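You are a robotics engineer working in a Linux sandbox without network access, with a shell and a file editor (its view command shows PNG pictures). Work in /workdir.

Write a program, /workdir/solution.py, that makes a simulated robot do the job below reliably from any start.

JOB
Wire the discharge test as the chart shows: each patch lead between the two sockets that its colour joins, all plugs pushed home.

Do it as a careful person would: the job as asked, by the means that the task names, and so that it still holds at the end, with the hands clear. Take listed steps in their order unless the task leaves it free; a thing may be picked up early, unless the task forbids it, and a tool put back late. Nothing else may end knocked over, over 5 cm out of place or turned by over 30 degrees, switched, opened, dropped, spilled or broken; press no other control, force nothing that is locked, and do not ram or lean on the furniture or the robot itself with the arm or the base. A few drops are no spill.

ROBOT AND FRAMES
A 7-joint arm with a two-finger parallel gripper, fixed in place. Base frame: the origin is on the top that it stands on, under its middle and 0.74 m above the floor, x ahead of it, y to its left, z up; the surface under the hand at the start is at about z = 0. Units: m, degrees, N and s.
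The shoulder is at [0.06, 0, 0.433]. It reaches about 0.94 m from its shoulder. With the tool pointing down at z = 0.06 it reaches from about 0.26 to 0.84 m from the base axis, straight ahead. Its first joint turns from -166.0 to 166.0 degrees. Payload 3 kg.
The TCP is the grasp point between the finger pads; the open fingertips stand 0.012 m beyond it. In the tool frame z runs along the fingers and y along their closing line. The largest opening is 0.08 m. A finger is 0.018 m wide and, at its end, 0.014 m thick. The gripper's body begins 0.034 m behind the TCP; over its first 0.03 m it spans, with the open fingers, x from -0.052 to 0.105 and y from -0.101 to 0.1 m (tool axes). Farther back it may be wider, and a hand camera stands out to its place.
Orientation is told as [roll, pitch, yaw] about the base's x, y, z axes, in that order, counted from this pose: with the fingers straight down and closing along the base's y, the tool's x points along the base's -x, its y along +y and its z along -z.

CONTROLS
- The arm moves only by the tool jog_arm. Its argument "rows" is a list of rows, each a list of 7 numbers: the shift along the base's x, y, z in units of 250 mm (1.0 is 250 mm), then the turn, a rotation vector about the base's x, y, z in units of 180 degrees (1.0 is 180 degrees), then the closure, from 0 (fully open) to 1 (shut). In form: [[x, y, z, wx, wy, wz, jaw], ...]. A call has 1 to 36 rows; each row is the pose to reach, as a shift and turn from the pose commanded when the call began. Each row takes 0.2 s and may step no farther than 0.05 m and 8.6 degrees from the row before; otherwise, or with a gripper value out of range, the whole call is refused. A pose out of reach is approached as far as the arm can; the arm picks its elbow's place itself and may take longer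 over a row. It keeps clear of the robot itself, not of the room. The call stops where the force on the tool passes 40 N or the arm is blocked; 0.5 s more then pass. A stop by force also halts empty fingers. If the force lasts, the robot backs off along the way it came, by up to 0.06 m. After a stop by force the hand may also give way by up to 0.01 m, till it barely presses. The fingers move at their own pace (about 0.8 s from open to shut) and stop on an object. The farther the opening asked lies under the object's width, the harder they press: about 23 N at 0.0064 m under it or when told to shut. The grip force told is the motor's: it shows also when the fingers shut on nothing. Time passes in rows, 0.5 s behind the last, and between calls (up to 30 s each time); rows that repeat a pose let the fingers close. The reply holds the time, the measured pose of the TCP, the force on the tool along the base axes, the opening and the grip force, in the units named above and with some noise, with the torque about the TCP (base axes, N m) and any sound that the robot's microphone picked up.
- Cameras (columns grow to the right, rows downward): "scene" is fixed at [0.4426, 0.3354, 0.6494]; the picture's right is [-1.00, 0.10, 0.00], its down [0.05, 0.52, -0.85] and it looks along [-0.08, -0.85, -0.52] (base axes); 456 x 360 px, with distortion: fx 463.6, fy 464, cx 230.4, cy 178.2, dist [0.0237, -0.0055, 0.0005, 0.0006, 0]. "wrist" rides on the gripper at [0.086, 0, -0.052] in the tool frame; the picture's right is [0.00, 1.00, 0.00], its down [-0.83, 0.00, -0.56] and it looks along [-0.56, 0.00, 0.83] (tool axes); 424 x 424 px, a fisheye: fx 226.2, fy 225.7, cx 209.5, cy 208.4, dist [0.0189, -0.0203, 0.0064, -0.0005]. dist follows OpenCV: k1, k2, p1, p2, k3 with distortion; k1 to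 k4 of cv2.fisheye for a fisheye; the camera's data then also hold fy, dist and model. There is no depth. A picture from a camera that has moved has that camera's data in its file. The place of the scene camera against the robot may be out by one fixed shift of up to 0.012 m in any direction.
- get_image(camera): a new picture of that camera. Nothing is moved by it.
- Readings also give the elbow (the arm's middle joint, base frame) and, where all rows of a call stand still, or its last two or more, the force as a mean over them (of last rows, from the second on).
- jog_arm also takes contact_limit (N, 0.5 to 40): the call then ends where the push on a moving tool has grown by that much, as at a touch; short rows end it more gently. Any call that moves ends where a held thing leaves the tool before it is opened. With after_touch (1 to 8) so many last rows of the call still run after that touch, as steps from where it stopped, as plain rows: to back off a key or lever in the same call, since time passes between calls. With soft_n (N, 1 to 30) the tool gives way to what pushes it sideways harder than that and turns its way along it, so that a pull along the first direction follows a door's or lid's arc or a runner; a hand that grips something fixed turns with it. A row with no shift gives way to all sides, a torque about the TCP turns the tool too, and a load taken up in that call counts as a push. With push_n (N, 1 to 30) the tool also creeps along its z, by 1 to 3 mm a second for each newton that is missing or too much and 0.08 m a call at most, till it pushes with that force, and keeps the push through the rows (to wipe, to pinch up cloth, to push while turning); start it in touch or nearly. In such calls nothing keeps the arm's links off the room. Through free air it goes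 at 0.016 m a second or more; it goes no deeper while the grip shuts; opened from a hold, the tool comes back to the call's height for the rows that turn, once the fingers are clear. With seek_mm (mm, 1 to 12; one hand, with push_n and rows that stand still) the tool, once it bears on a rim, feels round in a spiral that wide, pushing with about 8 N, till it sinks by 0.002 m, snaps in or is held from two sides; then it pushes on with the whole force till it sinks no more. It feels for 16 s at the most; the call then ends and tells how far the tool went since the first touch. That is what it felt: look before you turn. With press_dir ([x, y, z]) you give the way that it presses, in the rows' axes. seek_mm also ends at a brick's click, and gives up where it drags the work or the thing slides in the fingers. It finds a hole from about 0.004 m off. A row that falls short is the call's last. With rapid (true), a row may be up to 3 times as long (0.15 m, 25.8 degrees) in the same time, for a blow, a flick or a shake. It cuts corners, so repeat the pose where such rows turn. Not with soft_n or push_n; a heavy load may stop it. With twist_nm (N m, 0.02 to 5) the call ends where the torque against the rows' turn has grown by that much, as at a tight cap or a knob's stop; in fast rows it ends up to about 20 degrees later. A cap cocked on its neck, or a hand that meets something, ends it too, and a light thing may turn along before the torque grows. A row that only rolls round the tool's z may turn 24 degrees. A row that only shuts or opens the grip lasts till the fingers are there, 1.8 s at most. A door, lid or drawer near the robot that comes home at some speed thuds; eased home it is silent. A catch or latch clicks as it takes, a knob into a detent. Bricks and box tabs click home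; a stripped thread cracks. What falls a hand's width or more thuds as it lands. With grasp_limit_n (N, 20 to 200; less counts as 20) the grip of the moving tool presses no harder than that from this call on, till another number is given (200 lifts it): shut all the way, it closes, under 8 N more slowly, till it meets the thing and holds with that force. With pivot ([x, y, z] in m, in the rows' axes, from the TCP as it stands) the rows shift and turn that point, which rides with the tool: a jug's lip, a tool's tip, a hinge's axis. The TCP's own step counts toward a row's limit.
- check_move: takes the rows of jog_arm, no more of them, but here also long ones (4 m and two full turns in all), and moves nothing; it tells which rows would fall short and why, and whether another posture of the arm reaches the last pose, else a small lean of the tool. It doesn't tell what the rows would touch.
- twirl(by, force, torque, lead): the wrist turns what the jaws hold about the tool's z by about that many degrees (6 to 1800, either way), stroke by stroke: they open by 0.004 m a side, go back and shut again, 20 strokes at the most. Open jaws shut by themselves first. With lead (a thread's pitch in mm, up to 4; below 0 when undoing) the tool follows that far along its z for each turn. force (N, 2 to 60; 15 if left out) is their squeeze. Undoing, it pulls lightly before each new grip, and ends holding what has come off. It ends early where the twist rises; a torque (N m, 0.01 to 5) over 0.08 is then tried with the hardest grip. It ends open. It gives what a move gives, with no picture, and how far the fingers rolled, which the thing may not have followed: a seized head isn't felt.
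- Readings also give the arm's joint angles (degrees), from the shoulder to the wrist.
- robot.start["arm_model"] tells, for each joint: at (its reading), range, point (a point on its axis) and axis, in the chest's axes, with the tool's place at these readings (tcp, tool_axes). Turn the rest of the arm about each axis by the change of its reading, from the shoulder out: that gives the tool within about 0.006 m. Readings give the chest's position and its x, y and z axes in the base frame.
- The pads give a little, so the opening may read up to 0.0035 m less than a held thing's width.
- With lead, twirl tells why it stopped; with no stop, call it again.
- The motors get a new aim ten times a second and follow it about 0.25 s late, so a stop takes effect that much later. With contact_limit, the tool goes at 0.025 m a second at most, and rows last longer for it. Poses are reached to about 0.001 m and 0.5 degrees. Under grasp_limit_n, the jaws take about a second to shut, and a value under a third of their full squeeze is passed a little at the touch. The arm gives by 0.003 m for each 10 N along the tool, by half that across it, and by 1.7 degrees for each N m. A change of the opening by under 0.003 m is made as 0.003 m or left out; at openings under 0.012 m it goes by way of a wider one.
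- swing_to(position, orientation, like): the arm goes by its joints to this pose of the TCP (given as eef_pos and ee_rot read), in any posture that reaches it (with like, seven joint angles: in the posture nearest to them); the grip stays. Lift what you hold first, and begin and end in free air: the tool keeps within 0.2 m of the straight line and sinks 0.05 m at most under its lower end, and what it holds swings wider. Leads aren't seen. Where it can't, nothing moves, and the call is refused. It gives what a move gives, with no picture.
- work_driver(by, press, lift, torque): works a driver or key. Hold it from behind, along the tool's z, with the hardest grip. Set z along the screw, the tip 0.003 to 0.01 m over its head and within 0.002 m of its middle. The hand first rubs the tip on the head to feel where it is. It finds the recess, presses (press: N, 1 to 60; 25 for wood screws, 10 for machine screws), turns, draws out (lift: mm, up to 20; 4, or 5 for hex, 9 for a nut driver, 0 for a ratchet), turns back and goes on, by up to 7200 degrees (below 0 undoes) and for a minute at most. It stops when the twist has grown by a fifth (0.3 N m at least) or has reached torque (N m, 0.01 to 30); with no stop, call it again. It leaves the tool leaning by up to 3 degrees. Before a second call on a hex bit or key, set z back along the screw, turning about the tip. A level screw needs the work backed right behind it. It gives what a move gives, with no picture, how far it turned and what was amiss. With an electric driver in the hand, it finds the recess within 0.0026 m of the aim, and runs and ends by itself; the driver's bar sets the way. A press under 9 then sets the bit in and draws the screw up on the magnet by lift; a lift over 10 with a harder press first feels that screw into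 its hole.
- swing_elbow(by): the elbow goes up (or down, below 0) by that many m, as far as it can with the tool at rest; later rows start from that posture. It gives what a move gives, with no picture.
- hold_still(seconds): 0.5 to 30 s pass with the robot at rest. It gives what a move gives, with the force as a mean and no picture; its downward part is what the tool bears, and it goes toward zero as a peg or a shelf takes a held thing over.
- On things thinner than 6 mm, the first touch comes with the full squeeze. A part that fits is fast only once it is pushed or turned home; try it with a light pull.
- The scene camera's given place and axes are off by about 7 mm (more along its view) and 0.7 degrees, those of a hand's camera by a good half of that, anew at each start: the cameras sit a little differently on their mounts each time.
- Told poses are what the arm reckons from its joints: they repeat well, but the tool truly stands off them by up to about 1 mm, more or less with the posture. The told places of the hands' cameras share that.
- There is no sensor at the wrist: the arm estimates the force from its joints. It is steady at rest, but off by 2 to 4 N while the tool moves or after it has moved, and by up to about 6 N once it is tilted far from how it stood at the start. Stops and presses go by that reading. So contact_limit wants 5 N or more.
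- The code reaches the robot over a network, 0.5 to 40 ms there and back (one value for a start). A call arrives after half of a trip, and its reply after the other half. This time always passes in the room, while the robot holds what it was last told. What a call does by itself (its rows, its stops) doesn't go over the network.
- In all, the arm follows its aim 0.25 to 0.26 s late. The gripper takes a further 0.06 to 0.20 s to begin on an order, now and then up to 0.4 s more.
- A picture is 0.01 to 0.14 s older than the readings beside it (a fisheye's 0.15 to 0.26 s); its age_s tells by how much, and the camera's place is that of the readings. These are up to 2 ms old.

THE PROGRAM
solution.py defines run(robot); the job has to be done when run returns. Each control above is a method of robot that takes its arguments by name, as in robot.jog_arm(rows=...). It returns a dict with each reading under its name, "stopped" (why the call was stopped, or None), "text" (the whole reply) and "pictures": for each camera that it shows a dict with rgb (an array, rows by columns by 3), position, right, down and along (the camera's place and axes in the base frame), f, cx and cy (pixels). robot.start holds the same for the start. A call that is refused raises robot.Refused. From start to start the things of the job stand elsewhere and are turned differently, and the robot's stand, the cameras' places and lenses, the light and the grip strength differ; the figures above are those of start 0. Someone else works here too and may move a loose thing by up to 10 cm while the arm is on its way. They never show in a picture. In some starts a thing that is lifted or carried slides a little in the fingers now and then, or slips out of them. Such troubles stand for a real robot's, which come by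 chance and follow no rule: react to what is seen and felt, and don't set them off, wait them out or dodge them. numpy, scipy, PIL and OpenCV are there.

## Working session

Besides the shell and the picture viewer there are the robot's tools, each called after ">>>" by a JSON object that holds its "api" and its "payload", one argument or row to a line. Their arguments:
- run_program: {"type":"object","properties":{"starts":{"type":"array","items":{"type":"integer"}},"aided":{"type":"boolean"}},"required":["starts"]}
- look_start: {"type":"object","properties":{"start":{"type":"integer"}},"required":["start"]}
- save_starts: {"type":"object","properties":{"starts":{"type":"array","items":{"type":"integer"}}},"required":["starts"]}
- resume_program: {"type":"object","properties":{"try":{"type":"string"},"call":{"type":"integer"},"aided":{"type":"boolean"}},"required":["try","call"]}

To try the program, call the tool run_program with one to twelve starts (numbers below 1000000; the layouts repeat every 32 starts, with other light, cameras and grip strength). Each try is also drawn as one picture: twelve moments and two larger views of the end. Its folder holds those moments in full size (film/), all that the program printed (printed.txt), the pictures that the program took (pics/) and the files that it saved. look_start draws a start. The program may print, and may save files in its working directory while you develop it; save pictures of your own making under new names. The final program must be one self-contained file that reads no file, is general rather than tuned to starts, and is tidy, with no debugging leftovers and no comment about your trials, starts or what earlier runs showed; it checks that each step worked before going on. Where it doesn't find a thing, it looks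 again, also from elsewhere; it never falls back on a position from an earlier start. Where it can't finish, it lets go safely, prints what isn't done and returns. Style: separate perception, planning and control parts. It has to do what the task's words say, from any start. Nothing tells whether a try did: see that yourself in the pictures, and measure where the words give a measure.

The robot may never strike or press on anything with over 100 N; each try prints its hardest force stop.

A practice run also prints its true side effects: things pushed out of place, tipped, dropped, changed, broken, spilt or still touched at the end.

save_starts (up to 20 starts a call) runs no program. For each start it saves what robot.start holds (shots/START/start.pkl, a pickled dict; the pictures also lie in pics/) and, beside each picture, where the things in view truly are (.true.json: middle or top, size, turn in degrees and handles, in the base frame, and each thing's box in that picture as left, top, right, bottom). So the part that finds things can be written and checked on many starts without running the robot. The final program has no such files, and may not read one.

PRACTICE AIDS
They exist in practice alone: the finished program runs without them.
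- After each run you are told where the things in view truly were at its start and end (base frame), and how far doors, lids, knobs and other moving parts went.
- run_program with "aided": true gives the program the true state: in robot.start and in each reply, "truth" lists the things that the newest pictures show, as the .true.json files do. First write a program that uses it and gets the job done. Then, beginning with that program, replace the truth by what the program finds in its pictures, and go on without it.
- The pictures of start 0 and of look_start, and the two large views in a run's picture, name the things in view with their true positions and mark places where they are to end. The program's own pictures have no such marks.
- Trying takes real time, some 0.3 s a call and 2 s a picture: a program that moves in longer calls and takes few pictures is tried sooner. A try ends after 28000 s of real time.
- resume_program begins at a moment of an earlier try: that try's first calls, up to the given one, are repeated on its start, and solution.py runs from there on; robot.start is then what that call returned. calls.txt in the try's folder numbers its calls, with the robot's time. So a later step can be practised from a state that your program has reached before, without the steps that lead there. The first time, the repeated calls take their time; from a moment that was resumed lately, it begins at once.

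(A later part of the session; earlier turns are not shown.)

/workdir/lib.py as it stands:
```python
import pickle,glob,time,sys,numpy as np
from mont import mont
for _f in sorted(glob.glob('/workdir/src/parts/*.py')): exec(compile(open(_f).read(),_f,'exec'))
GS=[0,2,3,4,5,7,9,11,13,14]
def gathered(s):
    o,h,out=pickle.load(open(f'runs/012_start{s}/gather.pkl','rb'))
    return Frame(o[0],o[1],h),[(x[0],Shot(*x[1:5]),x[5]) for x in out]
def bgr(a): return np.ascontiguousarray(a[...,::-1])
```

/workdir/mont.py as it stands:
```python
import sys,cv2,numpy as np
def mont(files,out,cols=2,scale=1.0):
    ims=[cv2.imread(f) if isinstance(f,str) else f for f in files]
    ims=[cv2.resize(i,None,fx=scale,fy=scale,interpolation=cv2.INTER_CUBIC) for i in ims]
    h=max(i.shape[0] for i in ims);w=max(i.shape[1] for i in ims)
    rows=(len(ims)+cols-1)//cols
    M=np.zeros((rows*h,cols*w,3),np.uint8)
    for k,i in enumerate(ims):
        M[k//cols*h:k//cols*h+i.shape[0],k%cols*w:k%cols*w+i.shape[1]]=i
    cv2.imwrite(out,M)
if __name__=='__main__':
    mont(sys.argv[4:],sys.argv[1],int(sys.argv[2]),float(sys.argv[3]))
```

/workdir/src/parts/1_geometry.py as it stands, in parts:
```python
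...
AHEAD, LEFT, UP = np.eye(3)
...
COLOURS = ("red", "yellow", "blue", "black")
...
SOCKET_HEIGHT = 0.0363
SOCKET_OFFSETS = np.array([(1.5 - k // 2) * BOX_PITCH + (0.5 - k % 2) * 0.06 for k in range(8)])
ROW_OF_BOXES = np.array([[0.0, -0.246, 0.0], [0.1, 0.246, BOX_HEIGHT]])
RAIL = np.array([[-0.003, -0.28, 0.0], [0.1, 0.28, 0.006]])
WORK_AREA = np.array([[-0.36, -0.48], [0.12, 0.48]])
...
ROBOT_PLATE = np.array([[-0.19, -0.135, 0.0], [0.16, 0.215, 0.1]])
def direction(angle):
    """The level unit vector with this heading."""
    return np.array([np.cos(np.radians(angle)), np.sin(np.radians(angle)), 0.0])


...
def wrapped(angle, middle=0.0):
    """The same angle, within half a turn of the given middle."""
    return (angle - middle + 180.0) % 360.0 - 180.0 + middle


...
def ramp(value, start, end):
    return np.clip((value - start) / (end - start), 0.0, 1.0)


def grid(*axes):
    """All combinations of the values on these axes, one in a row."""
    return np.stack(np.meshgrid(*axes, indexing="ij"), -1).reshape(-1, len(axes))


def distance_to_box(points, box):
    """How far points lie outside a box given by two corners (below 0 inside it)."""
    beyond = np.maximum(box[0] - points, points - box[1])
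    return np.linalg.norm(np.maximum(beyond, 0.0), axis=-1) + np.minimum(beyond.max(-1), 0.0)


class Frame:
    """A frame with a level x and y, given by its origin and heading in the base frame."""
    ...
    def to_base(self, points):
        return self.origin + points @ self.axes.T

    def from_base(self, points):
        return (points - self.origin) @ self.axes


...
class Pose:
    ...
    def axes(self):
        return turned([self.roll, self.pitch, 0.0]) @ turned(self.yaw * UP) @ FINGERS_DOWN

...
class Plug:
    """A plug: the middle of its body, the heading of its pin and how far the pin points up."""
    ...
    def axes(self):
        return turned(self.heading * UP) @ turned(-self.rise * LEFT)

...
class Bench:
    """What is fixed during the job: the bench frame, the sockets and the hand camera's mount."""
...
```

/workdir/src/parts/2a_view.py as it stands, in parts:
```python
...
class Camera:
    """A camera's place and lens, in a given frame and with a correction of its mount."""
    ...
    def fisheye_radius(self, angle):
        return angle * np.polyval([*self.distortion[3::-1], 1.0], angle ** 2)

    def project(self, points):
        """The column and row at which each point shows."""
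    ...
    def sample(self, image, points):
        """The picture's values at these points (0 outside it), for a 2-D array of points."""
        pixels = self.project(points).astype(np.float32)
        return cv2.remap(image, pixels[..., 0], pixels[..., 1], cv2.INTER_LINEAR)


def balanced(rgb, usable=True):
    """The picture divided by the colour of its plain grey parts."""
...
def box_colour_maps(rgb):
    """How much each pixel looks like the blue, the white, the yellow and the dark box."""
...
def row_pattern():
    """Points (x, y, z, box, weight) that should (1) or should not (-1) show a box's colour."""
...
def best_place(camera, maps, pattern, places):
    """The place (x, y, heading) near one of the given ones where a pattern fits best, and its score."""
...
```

View /workdir/v/a.png

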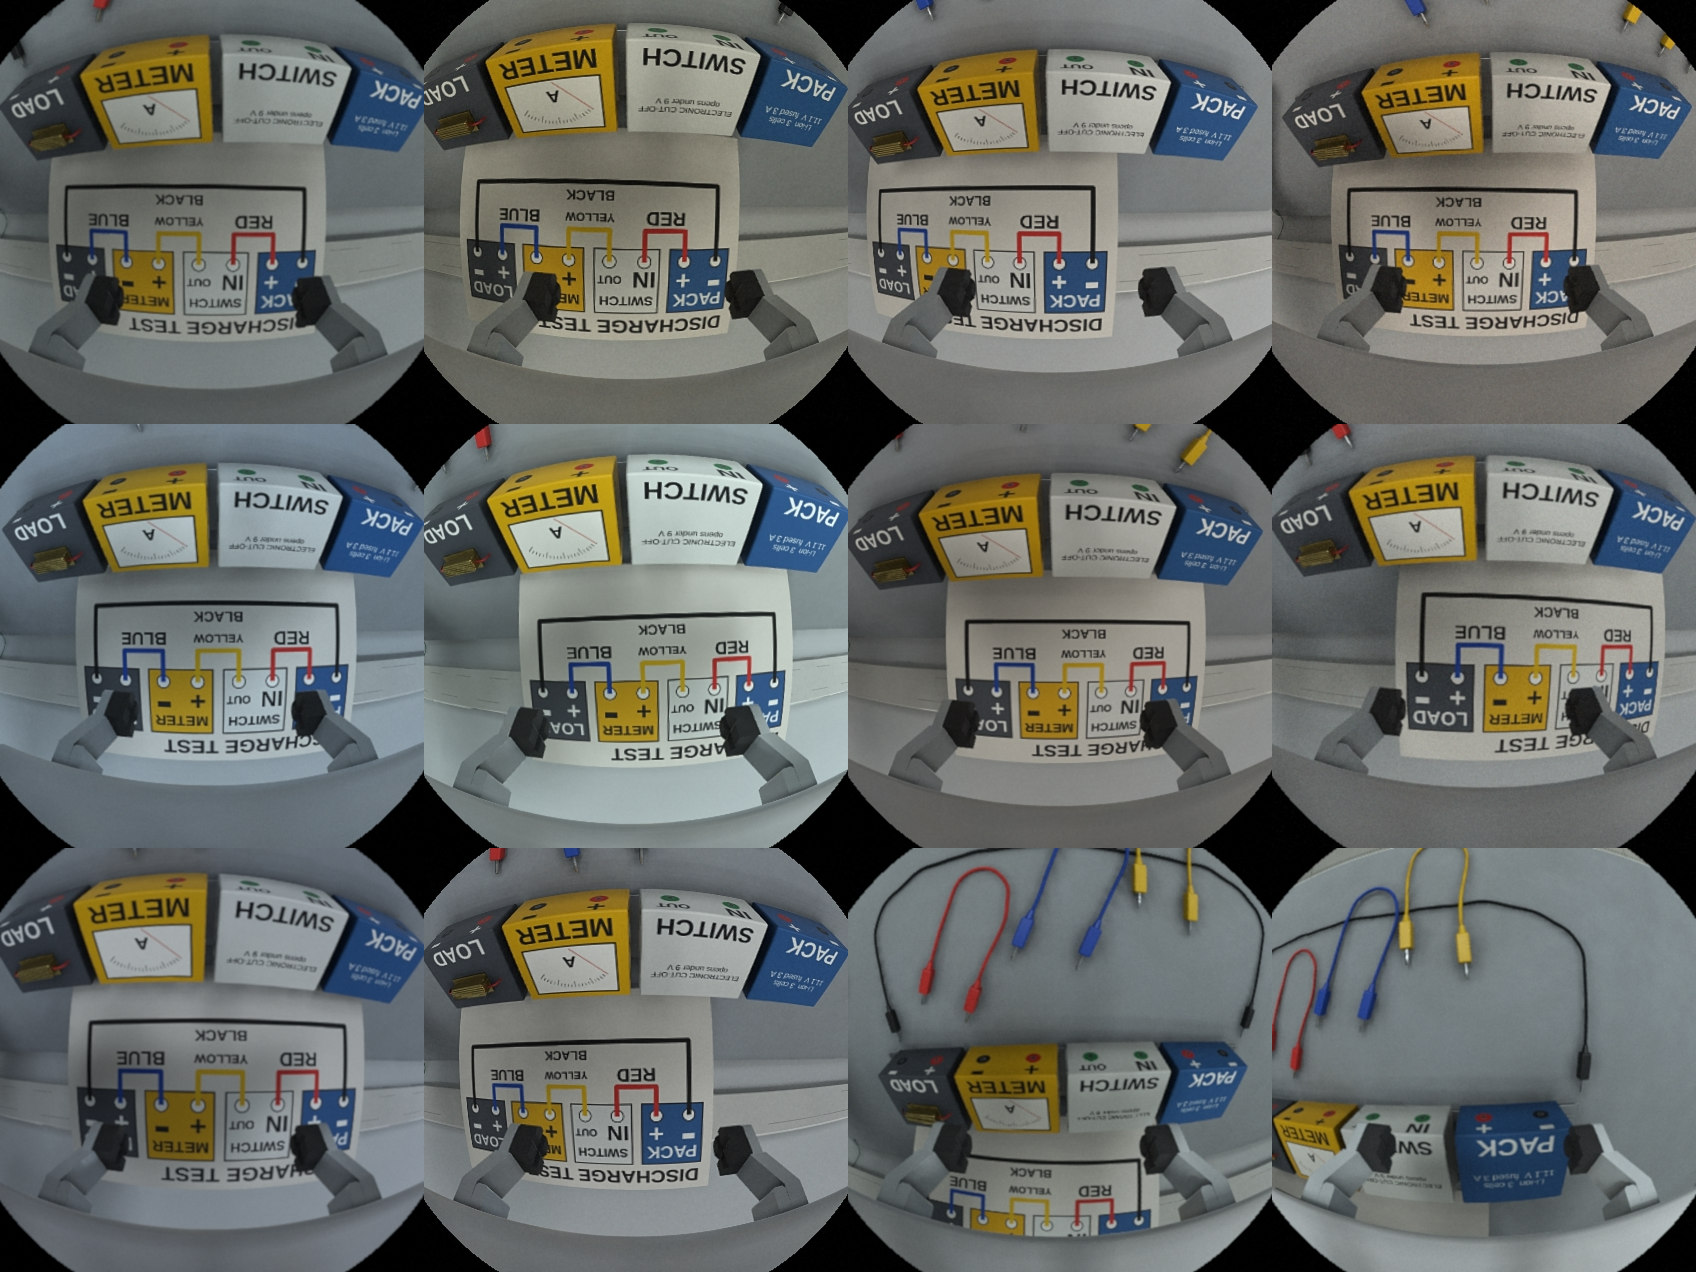

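```bash
cd /workdir; cat > src/parts/2b_sockets.py <<'E'

# ---- The sockets, and the hand camera's mount -----------------------------------------

PATCH_PIXEL = 1.0 / 3000.0


def find_collar(camera, rgb, guess, reach):
    """The pixel that shows the middle of a socket's collar within reach of the guess, or None."""
    rim = int(0.0125 / PATCH_PIXEL)
    half = rim + int(reach / PATCH_PIXEL)
    steps = np.arange(-half, half + 1) * PATCH_PIXEL
    patch = camera.sample(rgb, guess + steps[:, None, None] * UP + steps[None, :, None] * LEFT).astype(np.float32)
    logs = np.log(patch + 12.0)

    radius = np.hypot(*np.mgrid[-rim:rim + 1, -rim:rim + 1]) * PATCH_PIXEL
    means, spread = [], 0.003
    for inner, outer in ((0.004, 0.0075), (0.0095, 0.012)):
        ring = ((radius > inner) & (radius < outer)).astype(np.float32)
        means.append(cv2.filter2D(logs, -1, ring / ring.sum()))
        spread = spread + (cv2.filter2D(logs ** 2, -1, ring / ring.sum()) - means[-1] ** 2).sum(2)
    contrast = means[0] - means[1]
    scores = ((contrast ** 2).sum(2) / spread)[rim:-rim, rim:-rim]
    if scores.max() < 5.0:
        return None
    row, column = np.array(np.unravel_index(scores.argmax(), scores.shape)) + rim

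    collar = cv2.GaussianBlur(patch @ (contrast[row, column] / np.exp(means[1][row, column])), (0, 0), 1.5)
    angles = np.linspace(0.0, 2.0 * np.pi, 48, endpoint=False)
    spokes = np.column_stack([np.ones_like(angles), np.sin(angles), np.cos(angles)])
    radii = np.arange(0.0057, 0.0116, 0.0001) / PATCH_PIXEL
    for _ in range(2):
        values = map_coordinates(collar, [row + spokes[:, 1:2] * radii, column + spokes[:, 2:] * radii], order=1)
        fall = np.maximum(-np.gradient(values, axis=1), 0.0) ** 3
        edge = fall @ radii / (fall.sum(1) + 1e-12)
        circle = np.linalg.lstsq(spokes, edge, rcond=None)[0]
        row, column = row + circle[1], column + circle[2]
    if np.std(edge - spokes @ circle) * PATCH_PIXEL > 0.0004 or abs(circle[0] * PATCH_PIXEL - 0.0085) > 0.001:
        return None
    return camera.project(guess + PATCH_PIXEL * ((row - half) * UP + (column - half) * LEFT))


def measure_bench(shots, frame):
    """Fits the bench frame, the sockets and the camera's mount to the collars seen in the shots.

    Gives None unless enough collars were seen and they all agree."""
    spread = np.array([0.02, 0.02, 4.0, 0.001, *[0.0005] * 8, *[0.004] * 3, *[0.6] * 3])

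    def bench_of(change):
        change = change * spread
        sockets = np.column_stack([np.zeros(8), SOCKET_OFFSETS + change[4:12], np.full(8, SOCKET_HEIGHT + change[3])])
        return Bench(Frame(*(frame.origin[:2] + change[:2]), frame.heading + change[2]), sockets, change[12:])

    def misfit(change):
        bench = bench_of(change)
        shown = np.array([Camera(shot.picture, bench.frame, bench.mount).project(bench.sockets) for shot in shots])
        return np.concatenate([(shown[pictures, sockets] - pixels).ravel() / 0.4, change])

    change = np.zeros(len(spread))
    for reach in (0.02, 0.005):
        bench, seen = bench_of(change), []
        for index, shot in enumerate(shots):
            camera = Camera(shot.picture, bench.frame, bench.mount)
            for socket in np.flatnonzero(np.linalg.norm(bench.sockets - camera.position, axis=1) < 0.27):
                pixel = find_collar(camera, shot.picture["rgb"], bench.sockets[socket], reach)
                if pixel is not None:
                    seen.append((index, socket, pixel))
        if len(seen) < 10:
            return None
        pictures, sockets, pixels = map(np.array, zip(*seen))
        for loss in ("soft_l1", "cauchy"):
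            change = least_squares(misfit, change, loss=loss, f_scale=2.0).x
    agreeing = np.linalg.norm(misfit(change)[:2 * len(seen)].reshape(-1, 2), axis=1) < 3.0
    DBG.update(locals())
    if agreeing.sum() < 18 or len(set(sockets[agreeing])) < 6:
        return None
    return bench_of(change)

E
sed -i 's/^for _f/DBG={}\nfor _f/' lib.py
cat > t_cal.py <<'E'
exec(open('lib.py').read())
B={}
for s in GS:
    f,o=gathered(s);t=time.time()
    p=o[0][1].picture
    x,sc=best_place(Camera(p,f),box_colour_maps(p['rgb']),row_pattern(),grid(np.arange(-.03,.031,.01),np.arange(-.03,.031,.01),np.arange(-6,7,2.)))
    f2=Frame(*f.to_base(np.r_[x[:2],0])[:2],f.heading+x[2])
    b=measure_bench([x[1] for x in o[2:]],f2);D=DBG
    r=D['misfit'](D['change']);n=len(D['seen'])
    J=least_squares(D['misfit'],D['change'],max_nfev=1).jac;sd=np.sqrt(np.diag(np.linalg.inv(J.T@J)))*D['spread']
    print(s,'coarse',np.round(1000*b.frame.from_base(f.origin)[:2]),round(f.heading-b.frame.heading,1),'2nd',round(sc,2),np.round(1000*b.frame.from_base(f2.origin)[:2]),round(f2.heading-b.frame.heading,1),'n',n,D['agreeing'].sum(),np.bincount(D['sockets'],minlength=8),np.bincount(D['pictures']),'rms',round(np.std(r[:2*n])*.4,2),round(time.time()-t,1))
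    print('    hd',round(b.frame.heading,2),'z',round(b.sockets[0,2]*1000,1),'du',np.round((b.sockets[:,1]-SOCKET_OFFSETS)*1000,1),'mount',np.round(b.mount[:3]*1000,1),np.round(b.mount[3:],2),'sd',np.round(sd[[0,1,3,12,13,14]]*1000,1))
    g=p['rgb'].max(2)>25;yy,xx=np.nonzero(g[:60]);print('    circle',round(np.percentile(np.hypot(xx-p['cx'],yy-p['cy']),99.8)/p['f'],3),p['f'],p['rgb'].shape)
    B[s]=(b.frame.origin,b.frame.heading,b.sockets,b.mount)
pickle.dump(B,open('v/benches.pkl','wb'))
E
python3 t_cal.py
```

```text
0 coarse [ 9. -7.] -2.4 2nd 0.69 [3. 7.] -2.3 n 33 33 [2 4 5 5 5 5 4 3] [3 4 4 4 3 4 4 4 3] rms 0.2 2.2
    hd 225.13 z 36.1 du [ 0.1  0.   0.  -0.  -0.1 -0.   0.  -0.1] mount [ 1.7 -0.1  6.6] [-0.11 -0.17 -0.25] sd [0.2 0.2 0.5 0.3 0.6 0.5]
    circle 1.128 226.2 (424, 424, 3)
2 coarse [24. 17.] 0.0 2nd 0.73 [7. 3.] 0.1 n 34 34 [2 5 4 7 4 5 5 2] [3 5 5 5 2 4 3 4 3] rms 0.16 2.2
    hd 314.95 z 35.7 du [ 0.1  0.2  0.1  0.1 -0.1 -0.1 -0.1 -0.1] mount [-5.1  1.1  4. ] [-0.15  0.35 -0.  ] sd [0.2 0.2 0.5 0.3 0.5 0.4]
    circle 1.124 226.2 (424, 424, 3)
3 coarse [-7. 13.] -0.4 2nd 0.69 [-0.  3.] -2.8 n 32 32 [2 5 4 6 5 4 4 2] [2 5 5 4 3 4 3 3 3] rms 0.11 1.9
    hd 225.06 z 36.8 du [-0.   0.   0.   0.1  0.  -0.1 -0.1  0. ] mount [0.4 3.7 1.6] [0.27 0.38 0.01] sd [0.2 0.2 0.6 0.3 0.6 0.5]
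    circle 1.125 226.2 (424, 424, 3)
4 coarse [-9. -3.] -2.2 2nd 0.63 [1. 2.] 0.0 n 30 30 [2 5 4 4 5 3 4 3] [3 4 5 4 3 4 3 2 2] rms 0.18 1.9
    hd 315.06 z 37.2 du [-0.2 -0.1  0.   0.   0.1  0.1  0.   0.1] mount [-1.3  3.2 -2.7] [-0.36 -0.1  -0.02] sd [0.3 0.2 0.6 0.4 0.6 0.5]
    circle 1.125 226.2 (424, 424, 3)
5 coarse [9. 1.] -1.5 2nd 0.68 [5. 2.] -0.7 n 30 30 [2 5 5 5 5 2 4 2] [2 4 4 4 4 4 3 3 2] rms 0.19 2.2
    hd 315.01 z 37.1 du [-0.   0.2  0.1  0.  -0.1 -0.1 -0.1  0. ] mount [-2.7  1.7 -5.7] [-0.11  0.04 -0.3 ] sd [0.2 0.2 0.6 0.3 0.6 0.5]
    circle 1.125 226.2 (424, 424, 3)
7 coarse [14. 10.] -2.3 2nd 0.8 [1. 2.] 0.5 n 33 33 [2 4 4 7 5 5 4 2] [3 5 3 5 3 4 3 4 3] rms 0.19 2.1
    hd 269.92 z 37.5 du [ 0.2  0.   0.1  0.1 -0.  -0.1 -0.1 -0.1] mount [ 0.3 -1.5  8. ] [-0.09  0.03  0.42] sd [0.3 0.2 0.5 0.3 0.5 0.5]
    circle 1.125 226.2 (424, 424, 3)
9 coarse [-5. 14.] -0.6 2nd 0.67 [2. 7.] -2.5 n 30 30 [2 5 4 5 5 3 4 2] [2 4 4 4 3 4 3 3 3] rms 0.22 1.9
    hd 315.05 z 37.0 du [ 0.2  0.2  0.1 -0.  -0.2 -0.1 -0.2 -0.1] mount [-1.7 -2.3  1.4] [-0.55  0.08 -0.15] sd [0.3 0.2 0.6 0.4 0.6 0.5]
    circle 1.125 226.2 (424, 424, 3)
11 coarse [15.  3.] -0.3 2nd 0.7 [2. 2.] -0.3 n 31 31 [2 5 5 5 5 3 4 2] [2 4 4 4 4 4 3 3 3] rms 0.14 2.0
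    hd 315.03 z 36.5 du [ 0.2  0.1  0.1  0.  -0.  -0.1 -0.2 -0.1] mount [-2.   3.6 -1.2] [-0.3   0.02 -0.17] sd [0.2 0.2 0.5 0.3 0.6 0.5]
    circle 1.125 226.2 (424, 424, 3)
13 coarse [23. -2.] 2.5 2nd 0.81 [10. -0.] -0.5 n 35 35 [2 4 6 6 6 5 4 2] [4 4 4 6 4 4 4 4 1] rms 0.14 2.2
    hd 270.02 z 36.6 du [-0.  -0.   0.1  0.1  0.  -0.1 -0.  -0.1] mount [ 0.3 -1.1  1.5] [-0.17 -0.14 -0.13] sd [0.2 0.2 0.5 0.3 0.6 0.5]
    circle 1.127 226.2 (424, 424, 3)
14 coarse [ 5. -3.] -0.3 2nd 0.75 [4. 6.] -1.5 n 32 32 [2 4 5 4 5 5 4 3] [3 4 4 4 3 4 3 4 3] rms 0.25 2.3
    hd 269.96 z 36.3 du [ 0.1  0.   0.  -0.  -0.2 -0.  -0.   0.1] mount [ 1.6 -1.   5.5] [-0.14  0.02  0.14] sd [0.3 0.2 0.5 0.3 0.6 0.5]
    circle 1.123 226.2 (424, 424, 3)
```

```bash
cd /workdir; sed -i 's/^SOCKET_HEIGHT = .*/SOCKET_HEIGHT = 0.036/' src/parts/1_geometry.py; sed -i 's/\[0.02, 0.02, 4.0, 0.001, /[0.02, 0.02, 4.0, 0.0005, /' src/parts/2b_sockets.py; python3 t_cal.py >/dev/null; cat >> lib.py <<'E'
def bench_for(s):
    o,h,S,m=pickle.load(open('v/benches.pkl','rb'))[s];return Bench(Frame(o[0],o[1],h),S,m)
def true_plugs(truth,b):
    out=[]
    for x in truth:
        if 'plug' in x['name']:
            h=wrapped(x['yaw']+90-b.frame.heading);rise=x['tilt']-90
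            out.append(Plug(x['name'].split()[0],b.frame.from_base(np.array(x['centre']))-.0105*direction(h),h,rise))
    return out
E
python3 - <<'E'
exec(open('lib.py').read())
ims=[]
for s,i in ((3,1),(11,1),(11,0),(3,0)):
    f,o=gathered(s);b=bench_for(s);t=[x for x in o[1][2] if 'chart' in x['name']][0]
    c=b.frame.from_base(np.array(t['centre']));h=wrapped(t['yaw']+90-b.frame.heading);print(c,h)
    F=Frame(c[0],c[1],h);cam=Camera(o[i][1].picture,b.frame,b.mount)
    for x0,lean in ((-.0965,27),(-.085,27)):
        v=np.arange(.3,0,-.0005);w=np.arange(.22,-.22,-.0005)
        P=np.array([x0,0,0])+v[:,None,None]*np.array([np.sin(np.radians(lean)),0,np.cos(np.radians(lean))])+w[None,:,None]*LEFT
        im=bgr(cam.sample(o[i][1].picture['rgb'],F.to_base(P)))
        for k in range(0,600,100):cv2.line(im,(0,k),(880,k),(0,255,0),1)
        for k in range(40,880,100):cv2.line(im,(k,0),(k,600),(0,255,0),1)
        if i==1 or s==11: ims.append(im)
mont(ims,'v/a.png',2,.9)
E
```

```text
[ 0.22169411 -0.11235503  0.133     ] -1.056736796987309
[0.22150743 0.09656135 0.133     ] -3.0355852475043434
[0.22150743 0.09656135 0.133     ] -3.0355852475043434
[ 0.22169411 -0.11235503  0.133     ] -1.056736796987309
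```

View /workdir/v/a.png

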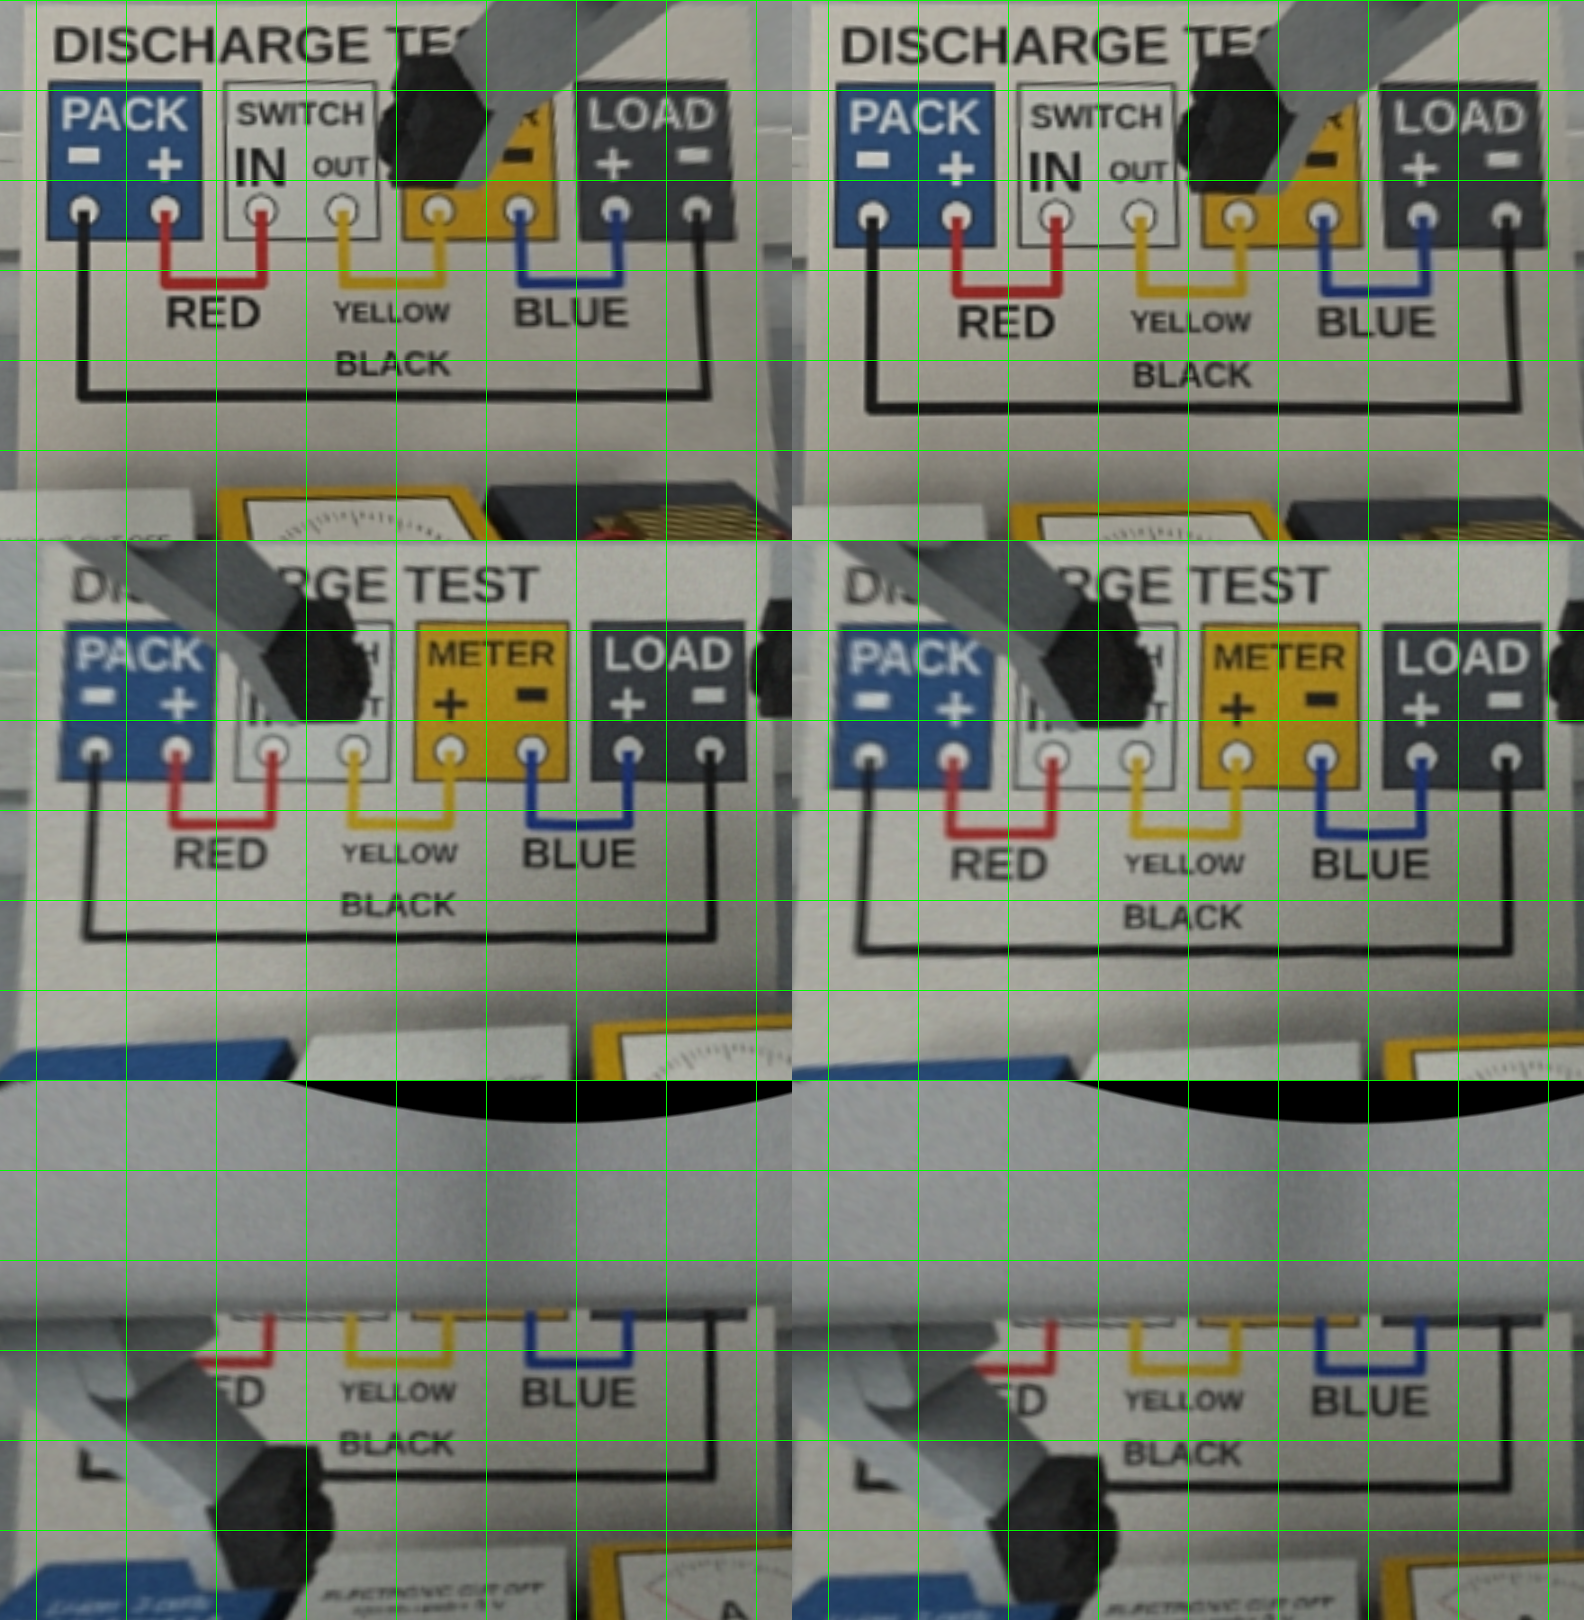

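```bash
cd /workdir; cat > src/parts/2c_wrist.py <<'E'

# ---- Pictures of the hand camera -------------------------------------------------------


def rays_hit_box(origin, rays, box):
    with np.errstate(divide="ignore", invalid="ignore"):
        first, second = (box[0] - origin) / rays, (box[1] - origin) / rays
    return np.maximum(np.minimum(first, second).max(-1), 0.0) < np.maximum(first, second).min(-1)


class View(Camera):
    """A picture of the hand camera, with what each pixel may show and the leads' colours in it."""

    def __init__(self, shot, bench):
        super().__init__(shot.picture, bench.frame, bench.mount)
        self.rgb = shot.picture["rgb"]
        rays, off_axis = self.pixel_rays()
        self.clear = (off_axis < 1.08) & ~self.shows_hand(rays, shot, bench.frame)
        self.table = self.clear & self.shows_table(rays, bench.frame)
        self.colours = self.lead_colours()

    def pixel_rays(self):
        rows, columns = np.indices(self.rgb.shape[:2])
        flat = (np.dstack([columns, rows]) - self.middle) / self.focal
        radius = np.maximum(np.linalg.norm(flat, axis=2, keepdims=True), 1e-9)
        angles = np.linspace(0.0, 1.4, 200)
        angle = np.interp(radius, self.fisheye_radius(angles), angles)
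        return np.dstack([flat / radius * np.sin(angle), np.cos(angle)]) @ self.axes, angle[..., 0]

    def shows_hand(self, rays, shot, frame):
        origin = (frame.to_base(self.position) - shot.tcp) @ shot.tool_axes
        rays = rays @ frame.axes.T @ shot.tool_axes
        inner = shot.opening / 2
        parts = [np.array([[-0.05, -1.0, -0.1], [0.02, 1.0, -0.027]])]
        for low, high in (([-0.011, inner - 0.001, -0.014], [0.011, inner + 0.017, 0.0135]),
                          ([-0.013, inner + 0.002, -0.034], [0.013, inner + 0.034, -0.002])):
            parts += [np.array([low, high]), np.array([low, high]) * [1, -1, 1]]
        return np.any([rays_hit_box(origin, rays, part) for part in parts], axis=0)

    def shows_table(self, rays, frame):
        spots = self.position[:2] + rays[..., :2] * self.position[2] / np.maximum(-rays[..., 2:], 1e-6)
        hidden = rays_hit_box(frame.to_base(self.position), rays @ frame.axes.T, ROBOT_PLATE + [[0, 0, 0.05], [0, 0, 0]])
        for box in (ROW_OF_BOXES, RAIL):
            hidden |= rays_hit_box(self.position, rays, box + [[-0.002], [0.002]])
        return (distance_to_box(spots, WORK_AREA) < 0.0) & ~hidden

    def lead_colours(self):
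        """For each lead's colour, how much each pixel looks like it (0 to 1)."""
        image = balanced(self.rgb, self.table if self.table.mean() > 0.1 else self.clear)
        image = cv2.GaussianBlur(image, (0, 0), 0.5)
        red, green, blue = np.moveaxis(image, 2, 0)
        level = image.mean(2)
        floor = np.maximum(image.max(2), 0.25)
        maps = {"red": ramp((red - 1.35 * np.maximum(green, blue)) / floor, 0.0, 0.5),
                "yellow": ramp((np.minimum(red, 1.3 * green) - blue) / floor, 0.2, 0.75) * ramp(green / red, 0.5, 0.62),
                "blue": ramp((blue - np.maximum(red, green)) / floor, 0.12, 0.5)}
        plain = 1.0 - ramp(np.ptp(image, axis=2) / floor, 0.3, 0.5)
        light = cv2.morphologyEx(cv2.medianBlur(level, 5), cv2.MORPH_CLOSE, np.ones((61, 61), np.uint8))
        maps["black"] = plain * ramp(level / np.minimum(light, 1.1), 0.75, 0.45)
        return maps


# ---- The chart -------------------------------------------------------------------------

CHART_UP = np.array([np.sin(np.radians(28.5)), 0.0, np.cos(np.radians(28.5))])
CHART_PITCH = 0.0987
CHART_TERMINALS = np.array([(1.5 - k // 2) * CHART_PITCH + (0.5 - k % 2) * 0.0455 for k in range(8)])


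def chart_pattern():
    """Points inside (1) and just outside (-1) the chart's drawings of the coloured boxes."""
    points = []
    for box in (0, 2, 3):
        for across, up in grid(np.linspace(-0.048, 0.048, 13), np.linspace(0.162, 0.259, 13)):
            inside = abs(across) < 0.043 and 0.167 < up < 0.254
            points.append((*(up * CHART_UP + ((1.5 - box) * CHART_PITCH + across) * LEFT), box, 1 if inside else -1))
    return np.array(points)


def read_chart(view):
    """For each colour the two sockets that the chart joins with it, or None if it can't be read."""
    places = grid(np.arange(0.05, 0.35, 0.015), np.arange(-0.3, 0.3, 0.015), np.arange(-30.0, 31.0, 5.0))
    place, score = best_place(view, box_colour_maps(view.rgb) * view.clear, chart_pattern(), places)
    across, up = np.linspace(-0.01, 0.01, 21), np.linspace(0.15, 0.16, 6)
    wiring = {colour: [] for colour in COLOURS}
    for socket, terminal in enumerate(CHART_TERMINALS):
        points = Frame(*place).to_base((terminal + across)[:, None, None] * LEFT + up[:, None] * CHART_UP)
        match = {colour: view.sample(view.colours[colour] * view.clear, points).mean(1).max() for colour in COLOURS}
        colour = max(match, key=match.get)
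        DBG.setdefault('m',[]).append(np.round(sorted(match.values())[-2:],1).tolist())
        if match[colour] > 0.4:
            wiring[colour].append(socket)
    DBG.update(locals())
    return wiring if score > 0.35 and all(len(pair) == 2 for pair in wiring.values()) else None

E
python3 - <<'E'
exec(open('lib.py').read())
ims=[]
for s in GS:
    f,o=gathered(s);b=bench_for(s);t0=time.time();DBG.clear()
    v=View(o[1][1],b);t1=time.time();w=read_chart(v)
    t=[x for x in o[1][2] if 'chart' in x['name']][0]
    c=b.frame.from_base(np.array(t['centre']));h=wrapped(t['yaw']+90-b.frame.heading)
    print(s,w,round(DBG['score'],2),np.round(DBG['place']-[*(c-.0965*direction(h))[:2],h],3),[[round(a,1) for a in m] for m in DBG['m']],round(t1-t0,2),round(time.time()-t1,2))
    v=View(o[[8,9,10][s%3]][1],b)
    C=v.colours
    m=np.dstack([C['blue']+C['black'],C['yellow']+C['black'],C['red']+C['yellow']+C['black']])
    m=np.clip(m,0,1)*255;m[~v.table]=m[~v.table]*.3+[0,50,0];m[~v.clear]=bgr(v.rgb)[~v.clear]*.5+[60,0,60]
    ims+=[bgr(v.rgb),m.astype(np.uint8)]
mont(ims[:16],'v/a.png',4,1)
E
```

```text
0 {'red': [1, 2], 'yellow': [3, 4], 'blue': [5, 6], 'black': [0, 7]} 0.55 [-0.004  0.004 -0.842] [[0.0, 1.0], [0.1, 1.0], [0.1, 1.0], [0.0, 1.0], [0.0, 1.0], [0.1, 1.0], [0.1, 0.9], [0.0, 1.0]] 0.28 0.57
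2 {'red': [1, 2], 'yellow': [3, 4], 'blue': [5, 6], 'black': [0, 7]} 0.59 [ 2.000e-03  6.000e-03 -2.598e+00] [[0.0, 1.0], [0.0, 1.0], [0.1, 1.0], [0.0, 1.0], [0.0, 1.0], [0.1, 1.0], [0.2, 1.0], [0.0, 1.0]] 0.25 0.53
3 {'red': [1, 2], 'yellow': [3, 4], 'blue': [5, 6], 'black': [0, 7]} 0.5 [-0.003  0.005 -0.782] [[0.0, 1.0], [0.1, 1.0], [0.1, 1.0], [0.0, 1.0], [0.0, 1.0], [0.2, 0.8], [0.1, 0.8], [0.0, 1.0]] 0.23 0.42
4 {'red': [1, 2], 'yellow': [3, 4], 'blue': [5, 6], 'black': [0, 7]} 0.47 [ 9.000e-03  1.000e-03 -1.959e+00] [[0.0, 1.0], [0.1, 1.0], [0.1, 1.0], [0.0, 1.0], [0.0, 1.0], [0.0, 1.0], [0.2, 0.9], [0.0, 1.0]] 0.26 0.4
5 {'red': [1, 2], 'yellow': [3, 4], 'blue': [5, 6], 'black': [0, 7]} 0.44 [ 0.     0.    -0.311] [[0.0, 1.0], [0.1, 1.0], [0.1, 1.0], [0.0, 1.0], [0.0, 1.0], [0.0, 1.0], [0.2, 1.0], [0.0, 1.0]] 0.23 0.51
7 {'red': [1, 2], 'yellow': [3, 4], 'blue': [5, 6], 'black': [0, 7]} 0.6 [ 0.005 -0.008  2.442] [[0.0, 1.0], [0.1, 1.0], [0.1, 1.0], [0.0, 1.0], [0.0, 1.0], [0.0, 1.0], [0.1, 1.0], [0.0, 1.0]] 0.26 0.43
9 {'red': [1, 2], 'yellow': [3, 4], 'blue': [5, 6], 'black': [0, 7]} 0.52 [ 0.006 -0.008  2.574] [[0.0, 1.0], [0.1, 0.9], [0.1, 1.0], [0.0, 1.0], [0.0, 1.0], [0.0, 1.0], [0.0, 1.0], [0.0, 1.0]] 0.23 0.45
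11 {'red': [1, 2], 'yellow': [3, 4], 'blue': [5, 6], 'black': [0, 7]} 0.69 [-0.    -0.002  0.26 ] [[0.0, 1.0], [0.0, 0.7], [0.1, 0.8], [0.0, 0.9], [0.0, 1.0], [0.1, 1.0], [0.0, 1.0], [0.0, 1.0]] 0.24 0.42
13 {'red': [1, 2], 'yellow': [3, 4], 'blue': [5, 6], 'black': [0, 7]} 0.54 [-0.     0.004 -1.689] [[0.0, 1.0], [0.1, 0.9], [0.1, 1.0], [0.0, 1.0], [0.0, 1.0], [0.2, 1.0], [0.4, 1.0], [0.0, 1.0]] 0.25 0.44
14 {'red': [1, 2], 'yellow': [3, 4], 'blue': [5, 6], 'black': [0, 7]} 0.56 [-0.002  0.006 -1.497] [[0.0, 1.0], [0.1, 1.0], [0.1, 1.0], [0.0, 1.0], [0.0, 1.0], [0.1, 0.9], [0.1, 0.9], [0.0, 1.0]] 0.24 0.51
```

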